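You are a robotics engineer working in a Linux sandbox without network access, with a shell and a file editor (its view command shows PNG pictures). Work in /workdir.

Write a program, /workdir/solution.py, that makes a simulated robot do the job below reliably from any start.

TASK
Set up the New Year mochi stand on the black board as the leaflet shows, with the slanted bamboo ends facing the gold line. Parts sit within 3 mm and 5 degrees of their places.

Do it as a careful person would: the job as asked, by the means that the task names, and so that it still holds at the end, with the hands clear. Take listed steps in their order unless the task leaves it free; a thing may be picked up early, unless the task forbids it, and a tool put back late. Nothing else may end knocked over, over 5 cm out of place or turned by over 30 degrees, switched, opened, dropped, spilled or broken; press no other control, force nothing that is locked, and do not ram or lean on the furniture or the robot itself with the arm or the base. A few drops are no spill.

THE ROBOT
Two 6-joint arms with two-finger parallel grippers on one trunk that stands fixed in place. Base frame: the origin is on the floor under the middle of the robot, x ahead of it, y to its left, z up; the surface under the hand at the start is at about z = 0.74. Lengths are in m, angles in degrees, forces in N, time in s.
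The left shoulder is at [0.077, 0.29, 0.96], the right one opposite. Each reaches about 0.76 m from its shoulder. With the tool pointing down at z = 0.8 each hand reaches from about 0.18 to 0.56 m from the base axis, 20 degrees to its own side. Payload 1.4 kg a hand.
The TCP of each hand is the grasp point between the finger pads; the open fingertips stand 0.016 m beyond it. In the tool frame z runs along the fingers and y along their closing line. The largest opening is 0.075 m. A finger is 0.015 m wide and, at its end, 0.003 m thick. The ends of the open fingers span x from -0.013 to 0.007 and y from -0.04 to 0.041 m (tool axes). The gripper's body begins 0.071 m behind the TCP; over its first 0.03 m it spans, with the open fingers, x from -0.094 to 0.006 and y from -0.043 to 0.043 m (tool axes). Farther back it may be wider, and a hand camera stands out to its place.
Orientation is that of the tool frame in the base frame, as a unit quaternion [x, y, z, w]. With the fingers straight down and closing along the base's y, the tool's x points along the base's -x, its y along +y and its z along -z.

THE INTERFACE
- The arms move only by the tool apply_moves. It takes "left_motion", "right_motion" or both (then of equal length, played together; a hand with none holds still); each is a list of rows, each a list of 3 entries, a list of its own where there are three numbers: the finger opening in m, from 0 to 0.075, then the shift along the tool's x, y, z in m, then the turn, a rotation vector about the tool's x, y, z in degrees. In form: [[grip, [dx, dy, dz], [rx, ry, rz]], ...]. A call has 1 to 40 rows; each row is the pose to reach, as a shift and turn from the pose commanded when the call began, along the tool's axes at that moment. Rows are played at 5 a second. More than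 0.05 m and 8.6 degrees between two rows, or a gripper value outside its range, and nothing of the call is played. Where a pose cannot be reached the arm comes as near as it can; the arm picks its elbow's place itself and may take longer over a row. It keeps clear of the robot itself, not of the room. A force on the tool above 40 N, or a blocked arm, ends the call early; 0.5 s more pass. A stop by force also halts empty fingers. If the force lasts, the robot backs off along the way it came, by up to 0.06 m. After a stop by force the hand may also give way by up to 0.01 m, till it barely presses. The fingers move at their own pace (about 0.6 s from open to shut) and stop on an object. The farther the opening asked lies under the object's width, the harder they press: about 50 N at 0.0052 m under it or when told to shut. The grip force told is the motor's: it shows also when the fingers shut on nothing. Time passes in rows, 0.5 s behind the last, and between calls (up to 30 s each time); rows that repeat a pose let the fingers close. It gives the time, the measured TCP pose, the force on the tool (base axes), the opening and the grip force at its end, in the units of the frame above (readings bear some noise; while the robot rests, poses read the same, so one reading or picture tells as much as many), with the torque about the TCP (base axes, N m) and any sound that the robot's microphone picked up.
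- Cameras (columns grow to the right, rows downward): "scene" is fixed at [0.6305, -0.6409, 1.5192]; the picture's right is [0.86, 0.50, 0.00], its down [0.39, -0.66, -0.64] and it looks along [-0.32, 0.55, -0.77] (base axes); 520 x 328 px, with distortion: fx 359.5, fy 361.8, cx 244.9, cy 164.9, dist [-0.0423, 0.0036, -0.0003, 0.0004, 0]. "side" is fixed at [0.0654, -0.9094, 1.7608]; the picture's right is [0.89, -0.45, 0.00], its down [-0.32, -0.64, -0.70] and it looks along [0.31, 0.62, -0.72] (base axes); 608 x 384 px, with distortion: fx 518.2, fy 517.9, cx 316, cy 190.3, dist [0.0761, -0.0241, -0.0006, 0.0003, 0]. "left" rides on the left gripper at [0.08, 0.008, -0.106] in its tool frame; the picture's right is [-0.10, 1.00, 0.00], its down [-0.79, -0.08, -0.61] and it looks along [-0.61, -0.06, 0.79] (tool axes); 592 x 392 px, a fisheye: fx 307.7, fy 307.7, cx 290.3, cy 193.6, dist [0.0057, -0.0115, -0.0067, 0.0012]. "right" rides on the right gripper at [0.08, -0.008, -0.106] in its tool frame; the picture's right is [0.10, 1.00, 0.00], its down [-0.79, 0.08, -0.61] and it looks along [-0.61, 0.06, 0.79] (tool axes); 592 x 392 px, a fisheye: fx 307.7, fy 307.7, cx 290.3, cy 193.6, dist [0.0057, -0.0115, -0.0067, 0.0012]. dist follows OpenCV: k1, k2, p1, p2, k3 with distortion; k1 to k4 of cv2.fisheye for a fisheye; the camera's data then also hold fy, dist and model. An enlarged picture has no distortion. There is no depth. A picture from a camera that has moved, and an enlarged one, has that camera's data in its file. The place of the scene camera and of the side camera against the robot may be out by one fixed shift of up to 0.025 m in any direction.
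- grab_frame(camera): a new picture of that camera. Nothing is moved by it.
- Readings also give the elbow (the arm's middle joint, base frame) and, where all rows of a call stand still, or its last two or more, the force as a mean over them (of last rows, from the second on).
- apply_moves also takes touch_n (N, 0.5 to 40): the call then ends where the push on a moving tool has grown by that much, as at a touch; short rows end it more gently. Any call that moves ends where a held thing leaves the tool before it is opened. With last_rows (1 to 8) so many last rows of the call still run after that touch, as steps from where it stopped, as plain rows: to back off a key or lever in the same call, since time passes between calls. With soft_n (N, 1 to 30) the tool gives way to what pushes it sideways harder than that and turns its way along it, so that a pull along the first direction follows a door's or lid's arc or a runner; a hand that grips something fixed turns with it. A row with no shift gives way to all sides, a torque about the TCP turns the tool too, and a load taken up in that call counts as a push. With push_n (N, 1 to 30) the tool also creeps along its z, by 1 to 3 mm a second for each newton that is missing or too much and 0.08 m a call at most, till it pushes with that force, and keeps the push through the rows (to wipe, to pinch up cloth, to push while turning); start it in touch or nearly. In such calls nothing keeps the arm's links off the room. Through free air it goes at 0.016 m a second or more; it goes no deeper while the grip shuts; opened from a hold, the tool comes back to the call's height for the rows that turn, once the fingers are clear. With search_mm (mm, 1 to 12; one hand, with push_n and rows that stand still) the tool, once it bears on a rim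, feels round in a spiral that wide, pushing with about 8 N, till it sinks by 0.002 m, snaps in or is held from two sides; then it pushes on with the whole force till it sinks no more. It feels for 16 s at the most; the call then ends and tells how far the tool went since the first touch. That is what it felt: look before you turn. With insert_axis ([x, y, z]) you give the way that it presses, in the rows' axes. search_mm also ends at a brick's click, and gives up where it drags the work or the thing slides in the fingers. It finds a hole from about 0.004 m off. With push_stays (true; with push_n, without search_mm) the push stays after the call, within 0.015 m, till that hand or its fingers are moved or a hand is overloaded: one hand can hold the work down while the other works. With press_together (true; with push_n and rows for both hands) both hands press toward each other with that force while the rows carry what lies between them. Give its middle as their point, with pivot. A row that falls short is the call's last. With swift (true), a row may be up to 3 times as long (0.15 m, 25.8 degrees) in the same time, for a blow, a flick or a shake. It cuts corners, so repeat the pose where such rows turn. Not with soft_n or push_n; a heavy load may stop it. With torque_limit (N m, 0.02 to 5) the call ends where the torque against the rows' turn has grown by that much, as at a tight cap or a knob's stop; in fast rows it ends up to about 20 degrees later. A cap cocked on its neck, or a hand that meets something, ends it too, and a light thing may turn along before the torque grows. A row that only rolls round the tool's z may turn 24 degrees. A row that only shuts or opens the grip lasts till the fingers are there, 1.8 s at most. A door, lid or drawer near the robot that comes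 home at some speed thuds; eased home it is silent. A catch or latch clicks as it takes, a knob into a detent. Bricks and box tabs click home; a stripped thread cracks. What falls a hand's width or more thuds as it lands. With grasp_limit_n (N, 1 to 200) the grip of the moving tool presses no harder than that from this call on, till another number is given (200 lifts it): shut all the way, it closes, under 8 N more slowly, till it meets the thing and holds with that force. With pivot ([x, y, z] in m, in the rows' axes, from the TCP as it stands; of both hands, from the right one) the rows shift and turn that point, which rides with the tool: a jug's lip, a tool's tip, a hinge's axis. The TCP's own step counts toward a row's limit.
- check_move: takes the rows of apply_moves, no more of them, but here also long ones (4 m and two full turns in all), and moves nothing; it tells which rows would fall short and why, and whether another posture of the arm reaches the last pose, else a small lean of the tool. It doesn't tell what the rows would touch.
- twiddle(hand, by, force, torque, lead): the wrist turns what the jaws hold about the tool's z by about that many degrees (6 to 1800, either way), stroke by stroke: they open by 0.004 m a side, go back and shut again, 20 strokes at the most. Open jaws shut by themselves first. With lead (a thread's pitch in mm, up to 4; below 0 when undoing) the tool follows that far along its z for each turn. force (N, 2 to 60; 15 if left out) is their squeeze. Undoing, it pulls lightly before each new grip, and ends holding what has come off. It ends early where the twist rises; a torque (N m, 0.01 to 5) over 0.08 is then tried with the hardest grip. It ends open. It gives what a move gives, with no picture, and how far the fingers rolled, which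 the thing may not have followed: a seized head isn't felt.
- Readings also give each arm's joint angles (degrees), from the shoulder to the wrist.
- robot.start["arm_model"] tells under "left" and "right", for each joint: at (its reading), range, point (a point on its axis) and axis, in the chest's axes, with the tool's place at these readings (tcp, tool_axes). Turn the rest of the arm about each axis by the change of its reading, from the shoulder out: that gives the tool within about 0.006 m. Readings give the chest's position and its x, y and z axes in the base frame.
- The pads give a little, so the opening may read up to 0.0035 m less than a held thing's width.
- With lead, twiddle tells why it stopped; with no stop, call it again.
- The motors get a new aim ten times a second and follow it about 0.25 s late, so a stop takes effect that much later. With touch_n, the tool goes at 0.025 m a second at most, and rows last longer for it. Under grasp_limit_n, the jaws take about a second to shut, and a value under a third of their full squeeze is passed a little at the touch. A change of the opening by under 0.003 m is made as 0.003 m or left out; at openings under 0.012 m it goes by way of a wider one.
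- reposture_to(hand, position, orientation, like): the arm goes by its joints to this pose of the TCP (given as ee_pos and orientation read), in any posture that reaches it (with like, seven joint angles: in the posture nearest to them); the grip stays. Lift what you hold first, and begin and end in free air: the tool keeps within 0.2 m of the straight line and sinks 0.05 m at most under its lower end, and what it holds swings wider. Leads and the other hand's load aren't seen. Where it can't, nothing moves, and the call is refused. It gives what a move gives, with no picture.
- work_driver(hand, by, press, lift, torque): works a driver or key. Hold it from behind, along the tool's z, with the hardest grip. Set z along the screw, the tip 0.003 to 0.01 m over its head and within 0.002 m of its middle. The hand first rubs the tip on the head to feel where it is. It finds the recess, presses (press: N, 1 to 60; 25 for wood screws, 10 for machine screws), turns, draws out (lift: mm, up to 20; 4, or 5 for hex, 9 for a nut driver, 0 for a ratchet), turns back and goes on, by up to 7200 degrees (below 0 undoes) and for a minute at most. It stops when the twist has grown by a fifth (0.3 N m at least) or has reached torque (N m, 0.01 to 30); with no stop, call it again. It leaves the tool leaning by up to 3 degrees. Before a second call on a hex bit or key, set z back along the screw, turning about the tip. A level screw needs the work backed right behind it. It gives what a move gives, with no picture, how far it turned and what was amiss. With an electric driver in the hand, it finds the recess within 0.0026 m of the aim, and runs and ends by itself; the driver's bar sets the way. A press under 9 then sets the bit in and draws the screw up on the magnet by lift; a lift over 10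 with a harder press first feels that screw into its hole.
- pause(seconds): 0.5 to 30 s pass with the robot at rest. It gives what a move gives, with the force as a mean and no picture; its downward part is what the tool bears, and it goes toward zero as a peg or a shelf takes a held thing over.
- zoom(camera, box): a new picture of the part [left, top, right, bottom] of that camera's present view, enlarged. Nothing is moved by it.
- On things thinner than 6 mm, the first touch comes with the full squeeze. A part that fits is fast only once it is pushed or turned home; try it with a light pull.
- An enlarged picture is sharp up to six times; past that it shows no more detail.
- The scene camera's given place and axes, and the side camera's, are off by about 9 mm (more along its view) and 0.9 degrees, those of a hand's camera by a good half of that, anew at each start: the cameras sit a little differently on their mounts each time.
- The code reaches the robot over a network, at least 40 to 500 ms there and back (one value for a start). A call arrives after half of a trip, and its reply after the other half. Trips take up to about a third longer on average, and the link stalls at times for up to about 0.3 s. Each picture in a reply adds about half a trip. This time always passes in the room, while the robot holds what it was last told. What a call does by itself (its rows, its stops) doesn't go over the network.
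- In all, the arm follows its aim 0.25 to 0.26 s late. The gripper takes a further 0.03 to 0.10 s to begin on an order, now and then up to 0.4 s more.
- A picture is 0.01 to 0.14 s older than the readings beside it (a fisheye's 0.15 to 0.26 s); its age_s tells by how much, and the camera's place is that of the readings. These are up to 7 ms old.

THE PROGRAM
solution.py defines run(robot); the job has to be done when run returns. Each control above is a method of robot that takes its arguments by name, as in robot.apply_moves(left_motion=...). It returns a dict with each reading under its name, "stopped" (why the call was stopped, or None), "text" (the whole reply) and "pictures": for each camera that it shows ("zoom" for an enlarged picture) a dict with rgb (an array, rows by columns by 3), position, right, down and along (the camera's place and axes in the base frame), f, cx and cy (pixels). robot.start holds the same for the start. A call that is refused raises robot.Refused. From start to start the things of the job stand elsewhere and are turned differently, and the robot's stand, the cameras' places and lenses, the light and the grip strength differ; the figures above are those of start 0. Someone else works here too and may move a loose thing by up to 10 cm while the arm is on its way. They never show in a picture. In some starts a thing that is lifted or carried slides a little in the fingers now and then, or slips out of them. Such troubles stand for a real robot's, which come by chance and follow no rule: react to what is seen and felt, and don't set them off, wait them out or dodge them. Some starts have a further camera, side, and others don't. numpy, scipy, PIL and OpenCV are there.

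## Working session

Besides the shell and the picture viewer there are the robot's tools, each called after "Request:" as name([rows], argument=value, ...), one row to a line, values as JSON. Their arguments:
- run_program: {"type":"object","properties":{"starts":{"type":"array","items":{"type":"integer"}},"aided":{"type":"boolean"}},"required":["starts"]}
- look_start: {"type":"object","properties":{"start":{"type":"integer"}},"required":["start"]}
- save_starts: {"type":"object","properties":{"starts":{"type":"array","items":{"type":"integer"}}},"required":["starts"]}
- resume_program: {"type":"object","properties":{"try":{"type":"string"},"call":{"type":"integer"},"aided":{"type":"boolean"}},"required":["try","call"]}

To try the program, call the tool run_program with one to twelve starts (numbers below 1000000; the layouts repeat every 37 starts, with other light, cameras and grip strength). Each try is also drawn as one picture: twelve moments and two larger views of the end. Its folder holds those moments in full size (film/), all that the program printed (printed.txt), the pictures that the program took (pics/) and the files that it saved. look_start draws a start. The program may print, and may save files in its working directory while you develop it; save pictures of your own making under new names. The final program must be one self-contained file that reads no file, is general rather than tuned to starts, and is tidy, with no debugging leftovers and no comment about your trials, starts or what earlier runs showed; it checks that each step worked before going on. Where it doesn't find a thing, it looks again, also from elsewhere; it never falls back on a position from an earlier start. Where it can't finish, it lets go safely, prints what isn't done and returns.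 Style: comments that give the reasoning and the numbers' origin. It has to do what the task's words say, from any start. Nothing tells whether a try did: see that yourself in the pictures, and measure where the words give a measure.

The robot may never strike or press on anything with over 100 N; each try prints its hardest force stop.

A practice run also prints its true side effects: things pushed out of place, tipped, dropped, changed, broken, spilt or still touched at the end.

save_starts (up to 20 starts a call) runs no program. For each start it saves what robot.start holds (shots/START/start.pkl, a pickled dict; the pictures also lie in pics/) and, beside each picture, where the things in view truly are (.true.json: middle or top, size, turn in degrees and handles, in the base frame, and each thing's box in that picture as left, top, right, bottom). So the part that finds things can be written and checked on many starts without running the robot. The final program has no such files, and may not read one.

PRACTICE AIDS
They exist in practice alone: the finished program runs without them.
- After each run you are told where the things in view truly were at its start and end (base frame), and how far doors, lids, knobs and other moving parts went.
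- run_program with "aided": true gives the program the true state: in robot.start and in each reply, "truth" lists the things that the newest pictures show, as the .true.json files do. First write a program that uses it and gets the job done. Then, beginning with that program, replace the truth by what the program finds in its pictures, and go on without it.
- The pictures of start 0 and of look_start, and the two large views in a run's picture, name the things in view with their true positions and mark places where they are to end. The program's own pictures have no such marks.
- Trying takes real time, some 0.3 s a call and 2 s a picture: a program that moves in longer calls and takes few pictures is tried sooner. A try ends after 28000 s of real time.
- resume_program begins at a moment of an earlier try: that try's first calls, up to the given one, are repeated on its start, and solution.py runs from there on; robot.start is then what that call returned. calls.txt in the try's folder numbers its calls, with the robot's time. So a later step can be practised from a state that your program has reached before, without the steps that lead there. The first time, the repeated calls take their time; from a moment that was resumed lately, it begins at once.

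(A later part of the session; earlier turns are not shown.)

```bash
cd /workdir; cat src/90_job.py
```

```text
# ---------------------------------------------------------------- the job

# Poses of the tool as (ahead, outward, height, heading inward, lean), well above all that stands on the table.
PARK = 0.22, 0.52, 0.99, -50, 0
TOURS = ([(0.30, 0.44, 0.99, -10, 5), (0.36, 0.38, 1.0, 0, 27), (0.36, 0.12, 1.0, 15, 27), (0.31, 0.16, 0.99, 10, 5)],
         [(0.26, 0.30, 0.98, 25, -5), (0.38, 0.24, 1.02, -30, 25), (0.38, 0.42, 1.02, 35, 25), (0.27, 0.05, 0.98, -15, 0)])
LET_GO = 3 * MM  # over its place, for a part that needs no pushing in: the arm's corrections must not drag it


def lookout(arm, ahead, outward, height, heading, lean):
    R = turn(2, arm.kin.sign * heading * DEG) @ turn(1, -lean * DEG) @ FINGERS_DOWN
    return pose(R, (ahead, -arm.kin.sign * outward, height))


def tolerances(x, y, z, degrees):
    return np.array([x * MM, y * MM, z * MM] + [degrees * DEG] * 3)


class Job:
    def __init__(self, robot):
        self.arms = [Arm(robot, side) for side in ("left", "right")]
        self.scene = Scene(self.arms)
        self.eyes = Eyes(robot, self.scene)
        self.troubles = Trouble, robot.Refused
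        self.setbacks = 0  # since a part was last taken up

    # Getting about

    def move(self, arm, motion, *arguments):
        """Runs a motion. A soft load that settles in the grip is taken for a lost one; if it is still there, the motion goes on."""
        for _ in range(3):
            stopped = motion(*arguments)
            self.scene.carry_loads()
            loosened = "left the tool" in (stopped or "")
            if arm.load and (loosened or 0 < arm.grip > arm.width - SOFT_STEP / 2):
                arm.follow_load()
            for hand in self.arms:
                if hand.load and not hand.feels_load():
                    raise Lost(hand.load, "has slipped out of the fingers")
                if hand.load and abs(hand.width - hand.closed_to) > 5 * MM:
                    self.find_load(hand)
                    raise Trouble(f"the {hand.load.name} has slid far in the fingers")
            if not stopped:
                return
            if not loosened:
                break
        raise Trouble(f"the {arm.side} arm: {stopped}")

    def go(self, arm, *tools):
        """Goes to the first of these poses to which there is a clear way."""
        def travel():
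            way = next(filter(None, (self.scene.way(arm, arm.joints_for(T)) for T in tools)), None)
            return arm.travel(*way) if way else "no clear way"

        if arm.astray:
            arm.reposture(arm.tool())
        arm.drift = np.eye(4)
        self.move(arm, travel)

    def go_to_look(self, arm, *tools):
        arm.grip = arm.grip if arm.load else OPEN
        self.go(arm, *tools)

    def go_to_best(self, arm, viewpoints):
        self.go_to_look(arm, *(T for _, T in sorted(viewpoints, key=lambda viewpoint: viewpoint[0])[:10]))

    def park(self, arm):
        if np.linalg.norm(offset(arm.tool(), lookout(arm, *PARK))[:3]) > 0.03:
            self.go(arm, lookout(arm, *PARK))

    # Looking round

    def tour(self, poses):
        views = []
        for arm in self.arms:
            self.park(arm.other)
            for where in poses:
                self.go_to_look(arm, lookout(arm, *where))
                views.append(self.eyes.whole(arm))
        return views

    def survey(self):
        """Looks over the table for all that isn't known; if something stays hidden, from other places too."""
        scene, views = self.scene, []
        for poses in TOURS:
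            views += self.tour(poses)
            if scene.board.pose is None and not self.eyes.calibrate(views):
                continue
            if scene.leaflet.pose is None:
                self.eyes.find_leaflet(views, poses is TOURS[-1])
            # The plainest colours first: what is known can't be taken for something else.
            for part in sorted(scene.parts, key=lambda part: part.patch.colour is IS_DARK):
                found = part.pose is None and self.eyes.find(part, views)
                if found:
                    self.note(part, found.pose)
            if all(thing.pose is not None for thing in (scene.leaflet, *scene.parts)):
                return
        for thing in scene.board, scene.due():
            if thing.pose is None:
                self.setbacks += 2
                raise Trouble(f"the {thing.name} is nowhere to be seen")

    def note(self, part, T):
        hand = self.scene.hand_with(part)
        # The fan's faces look alike. Its front is taken to be the upper one where it lies, the nearer one where it stands.
        if part is self.scene.fan and (T[2, 0] > 0.9 or not hand and lean_of(T) < 15 * DEG and T[0, 0] < 0):
            T = T @ standing(0, 0, 0, np.pi)
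        part.pose, part.lost = T, False
        if hand:
            hand.hold = inv(hand.tool()) @ T
        elif part is self.scene.fan and lean_of(T) < 15 * DEG and not self.scene.on_board(part):
            self.scene.holder.pose = standing(*T[:2, 3], TABLE_Z, yaw_of(T))

    def find_again(self, part):
        """Looks from above, with one hand and then the other, round the place where a lost part was last."""
        last = apply(part.pose, part.middle)
        part.pose = None
        for arm in sorted(self.arms, key=lambda arm: arm.kin.sign * last[1]):
            self.park(arm.other)
            places = self.scene.viewpoints(arm, np.array([[*last[:2], BOARD_Z]]), 0.36)
            places = [(cost + lean_of(-T), T) for cost, T in places if T[2, 3] > 0.95]
            if places:
                self.go_to_best(arm, places)
                view = self.eyes.whole(arm)
                found = self.eyes.find(part, [view], last)
                if found and sureness(found) > GOOD:
                    part.pose, seen = found.pose, None
                    if part.name == "orange":  # only enlarged does its leaf tell which way up it is
                        seen = self.eyes.measure(part, [view], spread(2, 2, 7, 10), part.tumbled(found.pose))
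                    return self.note(part, found.pose if seen is None else seen)

    def watch(self, arm, part):
        """Brings a free hand's camera before a part, and before the face of the fan, whose own hand sees it edge-on."""
        points = apply(part.pose, part.points[::len(part.points) // 24 + 1])
        facing = 3 * part.pose[:3, 0] * (part is self.scene.fan)
        self.go_to_best(arm, [(cost + handicap - abs(unit(points.mean(0) - (T @ arm.seat())[:3, 3]) @ facing), T)
                              for distance, handicap in ((0.23, 0), (0.3, 0), (0.38, 3))
                              for cost, T in self.scene.viewpoints(arm, points, distance, [part])])

    def look(self, arms, part, spread, guesses=None, needs_board=False):
        """Measures a part from where these hands are; over the board, against the board. None if it doesn't show."""
        views = [self.eyes.whole(arm) for arm in arms]
        if self.scene.on_board(part):
            views = [view for view in views if self.eyes.see_board(view)] or ([] if needs_board else views)
        return self.eyes.measure(part, views, spread, guesses and guesses(part.pose)) if views else None

    def see_load(self, arm, watchers):
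        """Measures how a hand holds its load, which may have slid down by some 16 mm and tipped between the pads.
        Tells whether it was seen."""
        part, tool, known = arm.load, arm.tool(), arm.hold
        pads, tips = pose(np.c_[np.cross(tool[:3, 1], UP), tool[:3, 1], UP], apply(tool, FINGERTIPS * 2 / 3)), [0]
        if part is self.scene.fan:  # it lies flat between the pads, but may swing about them
            likely, tips = spread_about(tool @ arm.hold, pads, (2, 1.5, 3), (1.5, 3, 0.7)), [0, -7, 7]
        elif part.sink:  # a posy's stalks are in the hand's shadow, so it keeps its heading
            likely = spread(2, 3, 3, 0.7 if part.turns == 1 else 3)
        else:
            arm.hold = arm.first_hold
            likely = spread_about(tool @ arm.hold, pads, (1.2, 0.5, 2.5), (4, 3, 3 if part.turns == 1 else 1))
        if part.soft:
            narrowing = (arm.width + 2 * MM) / np.ptp(part.box[:, 0])  # the pads give by 2 mm
            part.shape = squashed(part.free_shape, inv(arm.hold)[:3, 1], narrowing)
        slides = np.array([pads @ pose(turn(1, tip * DEG), -drop * MM * UP) @ inv(pads) for drop in (0, 8, 16) for tip in tips])
        seen = self.look(watchers, part, likely, lambda T: slides @ T, needs_board=arm in watchers)
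        if seen is not None and not part.sink and watchers == [arm]:
            # A round outline tells its direction well but not its distance; that follows from its sliding only downward.
            middle, expected = apply(seen, part.middle), apply(arm.tool() @ arm.first_hold, part.middle)
            sight = middle - (arm.tool() @ arm.seat())[:3, 3]
            seen = shifted(seen, sight * ((expected - middle)[:2] @ sight[:2]) / (sight[:2] @ sight[:2]))
        self.note(part, arm.tool() @ known if seen is None else seen)
        return seen is not None

    def find_load(self, arm):
        """Measures a load that the fingers have caught by a thinner piece, as a posy by its stalks, turning it."""
        part = arm.load
        guesses = [shifted(part.pose, -drop * MM * UP) @ standing(0, 0, 0, yaw * DEG)
                   for drop in (30, 15, 45, 60) for yaw in (0, -25, 25)]
        seen = self.look([arm], part, spread(3, 5, 4, 15), lambda _: guesses)
        self.note(part, guesses[0] if seen is None else seen)
        arm.closed_to, arm.first_hold = arm.width, arm.hold

    # Taking

    def close_in(self, part, move, trusting=False):
        """Brings an open hand round a part, with a look before and after. Tells whether the part was as expected."""
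        arm, planned, is_fan = move.arm, part.pose, part is self.scene.fan
        arm.grip = opening_for(move.width)
        self.go(arm, stand_off(part, part.pose, part.pose @ move.grip))
        # From afar, the heading of a posy or of the orange is easily mistaken; edge-on, the fan's can't be bettered.
        yaws = range(0, 360, 30) if part.turns == 1 and not is_fan else [0]
        lean = 0.7 if lean_of(planned) < 4 * DEG else 5
        seen = self.look([arm], part, spread(3, 2, lean, 1.5 if is_fan else 10),
                         lambda T: [T @ standing(0, 0, 0, yaw * DEG) for yaw in yaws])
        if seen is not None:
            self.note(part, seen)
        elif self.scene.hand_with(part) or is_fan and self.scene.in_slot(planned) and not self.setbacks:
            trusting = True  # seen a moment ago; edge-on, it may not stand out
        else:
            raise Lost(part, "isn't where it was")
        if not near(part.pose, planned, 8, 8):
            return False
        self.move(arm, arm.approach, part.pose @ move.grip)
        seen = self.look([arm], part, spread(1.5, 1.5, 0.7, 1))
        if seen is not None and near(seen, part.pose, 5, 8):
            self.note(part, seen)
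        elif not trusting:
            self.back_off(arm, part)
            return False
        return True

    def back_off(self, arm, part):
        """Draws the open hand off a part, as far as the arm's reach allows."""
        tools = nudged(arm.tool(), np.linspace(1, 0.3, 8)[:, None] * offset(stand_off(part, part.pose, arm.tool()), arm.tool()))
        self.move(arm, arm.line, tools[np.argmax(arm.room(arm.joints_for(tools)) > 0)], 0.05)

    def close_softly(self, arm, width, squeeze):
        """A mochi gives by 2 mm for each newton. Told to shut, the fingers may run 6 mm past their limit and dent it,
        so they are sent only as far as makes 3.5 N. Then they get the lowest limit, which keeps them where they are."""
        for attempt in range(3):
            arm.set_grip(width + 5 * MM, grasp_limit_n=squeeze)
            if attempt:  # they have stalled early, with their tips rubbing on what is below
                self.move(arm, arm.line, shifted(arm.tool(), 1.5 * MM * UP), 0.004)
            arm.set_grip(width - 7 * MM, 10)
            if arm.width < width - 2.5 * MM:
                break
        arm.follow_load(grasp_limit_n=1)

    def grasp(self, part, move):
        arm = move.arm
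        arm.settle(part.pose @ move.grip, FINGERTIPS, tolerances(2.5, 2.5, 1.7, 4), 2)
        if part.soft:
            self.close_softly(arm, move.width, part.squeeze)
        else:
            arm.set_grip(0, 10 if part.squeeze < 8 else 3, grasp_limit_n=part.squeeze)  # under 8 N they close slowly
        if not (arm.feels_load() and 0.7 * move.width - 2 * MM < arm.width < move.width + 4 * MM):
            width = arm.width
            arm.set_grip(opening_for(move.width))
            self.back_off(arm, part)
            raise Trouble(f"the fingers closed to {width / MM:.0f} mm on the {part.name}")
        # The fingers centre the part between them, and lay the fan flat.
        hold = inv(arm.tool()) @ part.pose
        if part is self.scene.fan:
            hold = pose(rotm(np.cross((hold @ move.grip)[:3, 1], (0, 1, 0)))) @ hold
        arm.hold = arm.first_hold = shifted(hold, (0, -(hold @ move.grip)[1, 3], 0))
        arm.load, arm.span, arm.closed_to = part, move.width, arm.width
        part.done, part.miss, self.setbacks = False, np.inf, 0

    def lift(self, arm):
        """A fan that leans jams in its slot and would take the board along, so it is stood up and tried with a short pull."""
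        part, start, height = arm.load, arm.tool(), 0.03
        if part is self.scene.fan and self.scene.in_slot(part.pose):
            upright = standing(*part.pose[:3, 3], yaw_of(part.pose)) @ inv(arm.hold)
            for T in upright, shifted(upright, 14 * MM * UP):
                self.move(arm, arm.line, T, 0.012)
            if (arm.tool() - start)[2, 3] < 6 * MM:
                self.move(arm, arm.line, upright, 0.012)
                self.release(arm)
                raise Trouble("the fan jams in its slot")
        elif part is self.scene.fan:
            height = 0.045
        self.move(arm, arm.line, shifted(arm.tool(), height * UP), 0.04)

    def take(self, part, direct):
        """Lifts a part; returns the move planned for it."""
        for attempt in range(5):
            move = self.scene.plan(part, direct)
            arm = move.arm
            self.park(arm.other)
            try:
                if self.close_in(part, move, trusting=attempt >= 2):  # from the grip, the hand may hide too much of it
                    self.grasp(part, move)
                    self.lift(arm)
                    return move
            except self.troubles:
                part.doubt(arm, move.grip)
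                raise
        raise Lost(part, "is seen somewhere else each time")

    # Putting

    def deliver(self, part, move, direct):
        """Carries a held part to the move's goal and leaves it there. One that has slid may need a new plan."""
        for _ in range(5):
            arm = move.arm
            self.park(arm.other)
            self.go(arm, *self.stagings(move))
            watchers = [arm]
            if part is self.scene.fan or not self.see_load(arm, watchers):
                self.watch(arm.other, part)
                watchers = [arm.other] if move.taker else [arm, arm.other]
                if not self.see_load(arm, watchers) and (move.sink or move.taker):
                    if part is self.scene.parts[0]:  # while the board is bare, it may have been moved
                        self.scene.board.pose = None
                    raise Trouble(f"the {part.name} or its place doesn't show as it should")
            if not near(inv(arm.hold), move.grip, 7, 6):
                move = self.scene.plan(part, direct)
            elif move.taker:
                self.hand_over(part, move)
                move = self.scene.plan(part)
            else:
                self.put(part, move, watchers)
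                return self.check(part, watchers)
        raise Trouble(f"the {part.name} doesn't get to its place")

    def stagings(self, move):
        """Poses of the tool for the end of a carry, the best first. The fan's slot is only 12 mm from the dish,
        too near for a fast arm, so the fan stops farther back or, if that is too far for the arm, higher up."""
        arm, hover = move.arm, 0 if move.taker else move.sink + HOVER
        shifts = [(0.012, 0, hover), (0, 0, hover + 0.07)] if arm.load is self.scene.fan and move.sink else []
        tools = [shifted(move.goal, shift) @ inv(arm.hold) for shift in shifts + [(0, 0, hover)]]
        tools = [T for T in tools if arm.room(arm.joints_for(T)) > 0]
        return sorted(tools, key=lambda T: -min(arm.room(arm.joints_for(T)), 14 * DEG))

    def hand_over(self, part, move):
        if not any(self.close_in(part, move.taker, trusting) for trusting in (False, True)):
            raise Trouble(f"the other hand doesn't get to the {part.name}")
        self.grasp(part, move.taker)
        self.release(move.arm)

    def put(self, part, move, watchers):
        """Lowers a held part onto or into the move's goal, and lets go once it is there."""
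        arm, sink, board = move.arm, move.sink, self.scene.board
        place = inv(board.pose) @ move.goal
        across = 0.7 if sink or self.scene.on_board(part) else 5
        tolerance = tolerances(across, across, 3 if sink else 1.7, 2)

        def goal(height):
            return shifted(board.pose @ place, height * UP)

        def tool(height):
            return goal(height) @ inv(arm.hold)

        def miss(height):
            return offset(arm.tool() @ arm.hold, goal(height))

        def press_in(T, depth, enough):
            self.move(arm, arm.press, T, depth)
            for _ in range(2):
                if miss(0)[2] > enough:
                    self.move(arm, arm.stir, tool(miss(0)[2]))
            return miss(0)[2] <= enough

        for leeway in 2, 2, 3, 5:
            for _ in range(2):
                if not near(arm.tool(), tool(sink + HOVER), 5, 4):
                    self.move(arm, arm.line, tool(sink + HOVER), 0.03)
                    self.see_load(arm, watchers)
            if sink:
                self.move(arm, arm.approach, tool(sink + 6 * MM))
                if part is not self.scene.fan:
                    if miss(sink)[2] > MM:
                        arm.settle(tool(max(miss(0)[2], sink + 3 * MM)), arm.hold[:3, 3], tolerance, 4)
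                    press_in(tool(0), 4 * MM, 1.6 * MM)
                # The fan's foot is so far from the wrist that corrections only add scatter. It enters without force, in case
                # it has missed, and goes home along the slot's far wall, which keeps it from falling that way when let go.
                elif press_in(tool(sink - 8 * MM), 0, sink - 5.5 * MM):
                    press_in(shifted(tool(0), (3 * MM, 0, 0)), 4 * MM, 1.6 * MM)
                felt = miss(0)[2]
                self.see_load(arm, watchers)
                # The ledges in the mouths hold a part 4 mm up or more.
                arrived = max(felt, miss(0)[2]) < 2.6 * MM and np.linalg.norm(miss(0)[:2]) < 6 * MM
            else:
                self.move(arm, arm.approach, tool(LET_GO + MM))
                if miss(LET_GO)[2] > 8 * MM and not self.scene.on_board(part):  # it hangs lower than thought, and has landed
                    return self.release(arm, shifted(part.pose, -miss(0)[2] * UP))
                arm.settle(tool(LET_GO), arm.hold[:3, 3], tolerance, 4)
                arrived = np.all(np.abs(miss(LET_GO)) < leeway * tolerance)
            if arrived:
                return self.release(arm, goal(0))
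        self.move(arm, arm.line, tool(sink + HOVER), 0.03)
        raise Trouble(f"the {part.name} won't go into its place")

    def release(self, arm, T=None):
        part, arm.load = arm.load, None
        part.pose, part.shape, part.care = part.pose if T is None else T, part.free_shape, 1
        if part.sink:
            arm.relax()
        arm.set_grip(opening_for(arm.span) + 6 * MM * (part is self.scene.fan), grasp_limit_n=50)  # room for it to lean
        self.back_off(arm, part)

    def steady_fan(self):
        """The slot lets the fan lean forward or back by 3 degrees, which takes its middle 4 mm off; within a degree of
        upright it stands on its foot. A finger pushes it there in short steps, with a look before each."""
        fan, move = self.scene.fan, self.scene.steadying()
        arm, side = move.arm, np.sign(fan.pose[2, 0])
        self.park(arm.other)
        reached = self.close_in(fan, move, trusting=True)
        self.watch(arm.other, fan)
        if reached:
            arm.set_grip(move.width + 7 * MM)
            for _ in range(6):
                lean = side * fan.pose[2, 0]
                if lean < 0.5 * DEG:
                    break
                step = side * min(lean, 1.3 * DEG) * move.grip[2, 3] * fan.pose[:3, 0]
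                self.move(arm, arm.line, shifted(arm.tool(), step), 0.005)
                seen = self.look(self.arms, fan, spread(1, 1, 1.5, 1), needs_board=True)
                if seen is None:
                    break
                self.note(fan, seen)
            arm.set_grip(opening_for(move.width))
            aside = offset(fan.pose @ move.grip, arm.tool())[:3] @ fan.pose[:3, 0]
            self.move(arm, arm.line, shifted(arm.tool(), aside * fan.pose[:3, 0]), 0.01)  # so that no finger rubs on the leaf
            self.back_off(arm, fan)
        self.check(fan, self.arms)

    # Checking

    def check(self, part, watchers):
        """Measures a part that has been let go."""
        seen = self.look(watchers, part, spread(2, 1.5, 1.5, 3), needs_board=True)
        if seen is None:
            self.watch(watchers[0], part)
            seen = self.look(watchers[:1], part, spread(3, 1.5, 3, 5), needs_board=True)
        if seen is None:
            raise Lost(part, "isn't where it was let go")
        self.note(part, seen)
        if self.scene.on_board(part) and part is self.scene.due():
            part.tries, part.miss = part.tries + 1, self.scene.misplacement(part, seen)
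            part.done = part.miss < part.allowance()

    def inspect(self):
        """A last look at the stand from both sides, and a closer one at what seems amiss. Tells whether all is in place."""
        scene = self.scene
        points = np.array([apply(part.pose, part.middle) for part in scene.parts])
        for arm in self.arms:
            self.park(arm)
        for arm in self.arms:
            self.go_to_best(arm, [(cost - 2 * lean_of(-T), T) for cost, T in scene.viewpoints(arm, points, 0.28, scene.parts)
                                  if arm.kin.sign * (scene.board.pose - T @ arm.seat())[1, 3] > 0.12])
        views = [self.eyes.whole(arm) for arm in self.arms]
        for view in views:
            self.eyes.see_board(view)
        sightings = [self.eyes.measure(part, views, spread(2, 1.5, 1.5, 3)) for part in scene.parts]
        for part, seen in zip(scene.parts, sightings):
            if not self.stays(part, seen) and (seen is None or part is not scene.fan):  # the fan's lean shows best from the sides
                arm = self.arms[int(part.pose[1, 3] < 0)]
                self.park(arm.other)
                self.watch(arm, part)
                seen = self.look([arm], part, spread(3, 1.5, 1.5, 5))
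            if not self.stays(part, seen):
                if seen is None:
                    raise Lost(part, "is no longer in its place")
                self.note(part, seen)
                part.done, part.miss = False, scene.misplacement(part, seen)
        return scene.due() is None

    def stays(self, part, seen):
        """Whether a placed part is still in its place. Little shows of one that carries others; they speak for it."""
        covered = self.scene.topmost(part) is not part
        if seen is None:
            return covered
        margin = 1.5 if covered else 0.75 if part is self.scene.fan else 1  # a leaning fan creeps on
        return self.scene.misplacement(part, seen) < max(margin, part.allowance())

    # The whole job

    def advance(self):
        """One step toward the finished stand. Tells whether it is finished."""
        scene, due = self.scene, self.scene.due()
        held = next((arm.load for arm in self.arms if arm.load), None)
        lost = next((part for part in scene.parts if part.lost and part.pose is not None), None)
        if scene.board.pose is None:
            self.survey()
        elif held:
            direct = held is due and self.setbacks < 2
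            self.deliver(held, scene.plan(held, direct), direct)
        elif lost:
            self.find_again(lost)
        elif due is None:
            return self.inspect()
        elif due.pose is None:
            self.survey()
        else:
            try:
                self.tend(due)
            except NoGrip:
                if due.miss >= 3:
                    raise
                due.done, due.tries = True, 9  # it is in its place or close to it, and no hand can better that
        return False

    def tend(self, due):
        """Brings the part that is due toward its place, or first moves what is on it or in the way."""
        scene, part = self.scene, self.scene.topmost(due)
        if due is scene.fan and scene.tipped_in_slot() and due.tries % 4:  # every fourth time it is put in anew
            return self.steady_fan()
        try:
            move = self.take(part, part is due)
        except NoGrip:
            part = scene.hindrance(part)
            move = self.take(part, False)
        self.deliver(part, move, part is due)

    def recover(self, trouble):
        """Takes note of what a trouble tells, and draws the hands away from the table."""
        self.setbacks += 1
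        if isinstance(trouble, Lost) and not self.scene.hand_with(trouble.part):
            trouble.part.lost, trouble.part.done, trouble.part.miss = True, False, np.inf
        due = self.scene.due()
        if isinstance(trouble, NoGrip) and due:
            due.care = 0.3  # that is a degree of error in the hand's direction, twice what the calibration leaves
        if self.setbacks == 3 and due and due.miss == np.inf and not self.scene.hand_with(due):
            due.lost, due.pose = True, None  # what was taken for it may only look like it, so the whole table is searched
        for arm in self.arms:
            if arm.load and not arm.feels_load():
                arm.load.lost, arm.load.shape, arm.load = True, arm.load.free_shape, None
            T = shifted(arm.tool(), 0.03 * (UP if arm.load else unit(UP - arm.tool()[:3, 2])))
            if arm.tool()[2, 3] < 0.9 and arm.room(arm.joints_for(T)) > 0:
                arm.line(T, 0.04)

    def set_down(self, arm):
        """Leaves a part that can't be placed where it is safe or, if it can't get there, on whatever is under it."""
        part = arm.load
        with contextlib.suppress(*self.troubles):
            move = self.scene.way_out(part)
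            self.go(arm, *self.stagings(move))
            self.put(part, move, [arm])
        if arm.load:
            heights = np.arange(0, 0.3, 2 * MM)
            gaps = distances(apply(part.pose, part.points) - heights[:, None, None] * UP, 0, self.scene.bodies([part]))
            arm.line(shifted(arm.tool(), -heights[np.argmax(gaps.min(1) < 0)] * UP), 0.02)
            self.release(arm)

    def work(self):
        """Does the job, or as much of it as it can, and clears the hands. Returns what isn't done."""
        finished, reason = False, "too many tries"
        for _ in range(60):
            try:
                finished = self.advance()
            except self.troubles as trouble:
                reason = str(trouble)
                with contextlib.suppress(*self.troubles):
                    self.recover(trouble)
            if finished or self.setbacks > 5:
                break
        for arm in sorted(self.arms, key=lambda arm: arm.load is not None):
            with contextlib.suppress(*self.troubles):
                if arm.load:
                    self.set_down(arm)
                self.park(arm)
        left = [part.name for part in self.scene.parts if not part.done or part.miss >= 1]
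        return [f"not in its place: {', '.join(left)}"] * bool(left) + [f"not finished: {reason}"] * (not finished)


def run(robot):
    print("; ".join(Job(robot).work()) or "The mochi stand is set up.")
```

```bash
cd /workdir; cat tmp/i10.py; cat tmp/rv.py; cat tmp/snap.py; cat tmp/ed.py
```

```text
from rv import *
import glob
np.set_printoptions(precision=2,suppress=True,linewidth=200)
def rims(view, level, half=26):
    """leads by the pale square rim"""
    grid=np.mgrid[BENCH[0][0]:BENCH[1][0]:1.5*MM, BENCH[0][1]:BENCH[1][1]:1.5*MM, level:level+1e-9].transpose(1,2,3,0)[:,:,0]
    light=logs(view.colours(view.project(grid)))@CONTRAST[LIGHT]
    ridge=light-cv2.morphologyEx(light.astype(np.float32),cv2.MORPH_OPEN,np.ones((5,5)))
    ridge=cv2.dilate((ridge/(ridge+.15)).astype(np.float32),np.ones((2,2)))
    best=[]
    for yaw in range(0,90,6):
        sides=[]
        for k in range(4):
            K=np.zeros((61,61),np.float32); R=turn(2,(yaw+90*k)*DEG)[:2,:2]
            for s in np.linspace(-half,half,30):
                i,j=np.rint(R@[half,s]/1.5).astype(int)+30; K[i,j]+=1/30
            sides.append(cv2.filter2D(ridge,-1,K))
        best.append(np.min(sides,0))
    best=np.array(best); S=best.max(0)
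    peaks=np.argwhere((S==cv2.dilate(S,np.ones((21,21))))&(S>.2))
    P=np.array([[*grid[i,j],S[i,j]] for i,j in peaks]).reshape(-1,4)
    P=P[view.shows(P[:,:3])]
    return P[np.argsort(-P[:,3])]
t0=time.time(); nv=0
for d in sorted(glob.glob('runs/03[378]_start*')+glob.glob('runs/040_*'))[::2]+['runs/024_start6','runs/040_start154']:
    R=Run(d[5:]); first=[v['n'] for v in R.V][:9]
    ref=R.by[[v['n'] for v in R.V if v['poses'][3] is not None][0]]
    res=[]
    for n in first[:8]:
        dd=R.by[n]; dd['poses']=list(ref['poses']); T=dd['poses'][3]; dd['poses'][3]=None; dd['drift']=np.eye(4)
        dd['errors']=ref['errors'] if dd['side']==ref['side'] else ref['other'][3]
        dd['other']=dd['other'][:3]+(ref['other'][3] if dd['side']==ref['side'] else ref['errors'],)
        v=R.view(n); p=R.part('pedestal')
        if v.shows(apply(T,p.box)+.003*UP).mean()<.7 : continue
        P=rims(v,TABLE_Z+p.box[:,2].max()); nv+=1
        hit=np.linalg.norm(P[:,:2]-T[:2,3],axis=1)<.012
        res.append('%d/%d:%.2f'%(hit.argmax()+1,len(P),P[hit.argmax(),3]) if hit.any() else '-/%d'%len(P))
    print(d[5:],T[:2,3],' '.join(res))
print((time.time()-t0)/nv)
import sys; sys.path.insert(0,'/workdir/tmp'); sys.path.insert(0,'/workdir')
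from dev import *
_SC={}
class Run:
    def __init__(s,name):
        s.V,st=pickle.load(open(f'/workdir/runs/{name}/views.pkl','rb')); s.stub=Stub(st)
        s.arms=[Arm(s.stub,x) for x in('left','right')]; s.sc=Scene(s.arms); s.eyes=Eyes(s.stub,s.sc); s.by={v['n']:v for v in s.V}
    def view(s,n):
        d=s.by[n]; a=s.arms[d['side']=='right']; o=a.other; sc=s.sc
        a.q,a.aim,a.width,a.errors,a.drift=d['q'],d['q']+d['lag'],d['opening'],d['errors'],d['drift']; o.q,o.aim,o.width,o.errors=d['other']; o.drift=np.eye(4)
        for t,T in zip((sc.board,sc.leaflet,sc.holder,*sc.parts),d['poses']): t.pose=T
        return s.eyes.update([HandView(d['pic'],a)])[0]
    def part(s,name): return [p for p in s.sc.parts if p.name==name][0]
    def img(s,n,names=(),scale=1):
        v=s.view(n); im=draw(v,[(t.shape,t.pose) for t in s.sc.things() if t.name in names],scale,1); cv2.putText(im,str(n),(5,20),0,.6,(0,255,0),2); return im
TN={'pedestal':('wooden pedestal',0),'dish':('offering dish',0),'large mochi':('large round mochi',0),'small mochi':('small round mochi',0),'orange':('little orange',90),'fan':('paper fan',90),'posy':('bamboo posy',90)}
def truth(R,n,part):
    """true pose (upright) of the part in the scene frame of view n"""
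    B=[t for v in R.V for t in v['truth'] or [] if t['name']=='lacquer board'][0]; B=standing(B['centre'][0]-.006,B['centre'][1],.762)
    G=R.sc.board.pose@inv(B); c=[t for t in R.by[n]['truth'] if t['name']==TN[part.name][0]]
    if not c: return None
    t=min(c,key=lambda t:np.linalg.norm(apply(G,np.array(t['centre']))-part.pose[:3,3]))
    return G@standing(*t['centre'][:2],t['centre'][2]-t['size'][2]/2 if t.get('tilt',0) else t['foot_top_z'][0],(t['yaw']+TN[part.name][1])*DEG)
from p1 import *
def snap(run,n=None):
    S=pickle.load(open(f'/workdir/runs/{run}/snaps.pkl','rb')); S=S[-1] if n is None else [s for s in S if s['n']==n][0]
    st=pickle.load(open(f'/workdir/runs/{run}/views.pkl','rb'))[1]
    job=Job(Stub(st)); sc=job.scene
    for a,d in zip(job.arms,S['arms']):
        a.__dict__.update(d); a.load=None if d['load'] is None else sc.parts[d['load']]
    for t,d in zip((sc.board,sc.leaflet,sc.holder,*sc.parts),S['things']): t.__dict__.update(d)
    return job
def sub(f,a,b):
    f=f if f.startswith('/') else '/workdir/'+f if f.startswith(('exp','tmp')) else '/workdir/src/'+f
    s=open(f).read(); assert s.count(a)==1,(f,a,s.count(a)); open(f,'w').write(s.replace(a,b))
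```

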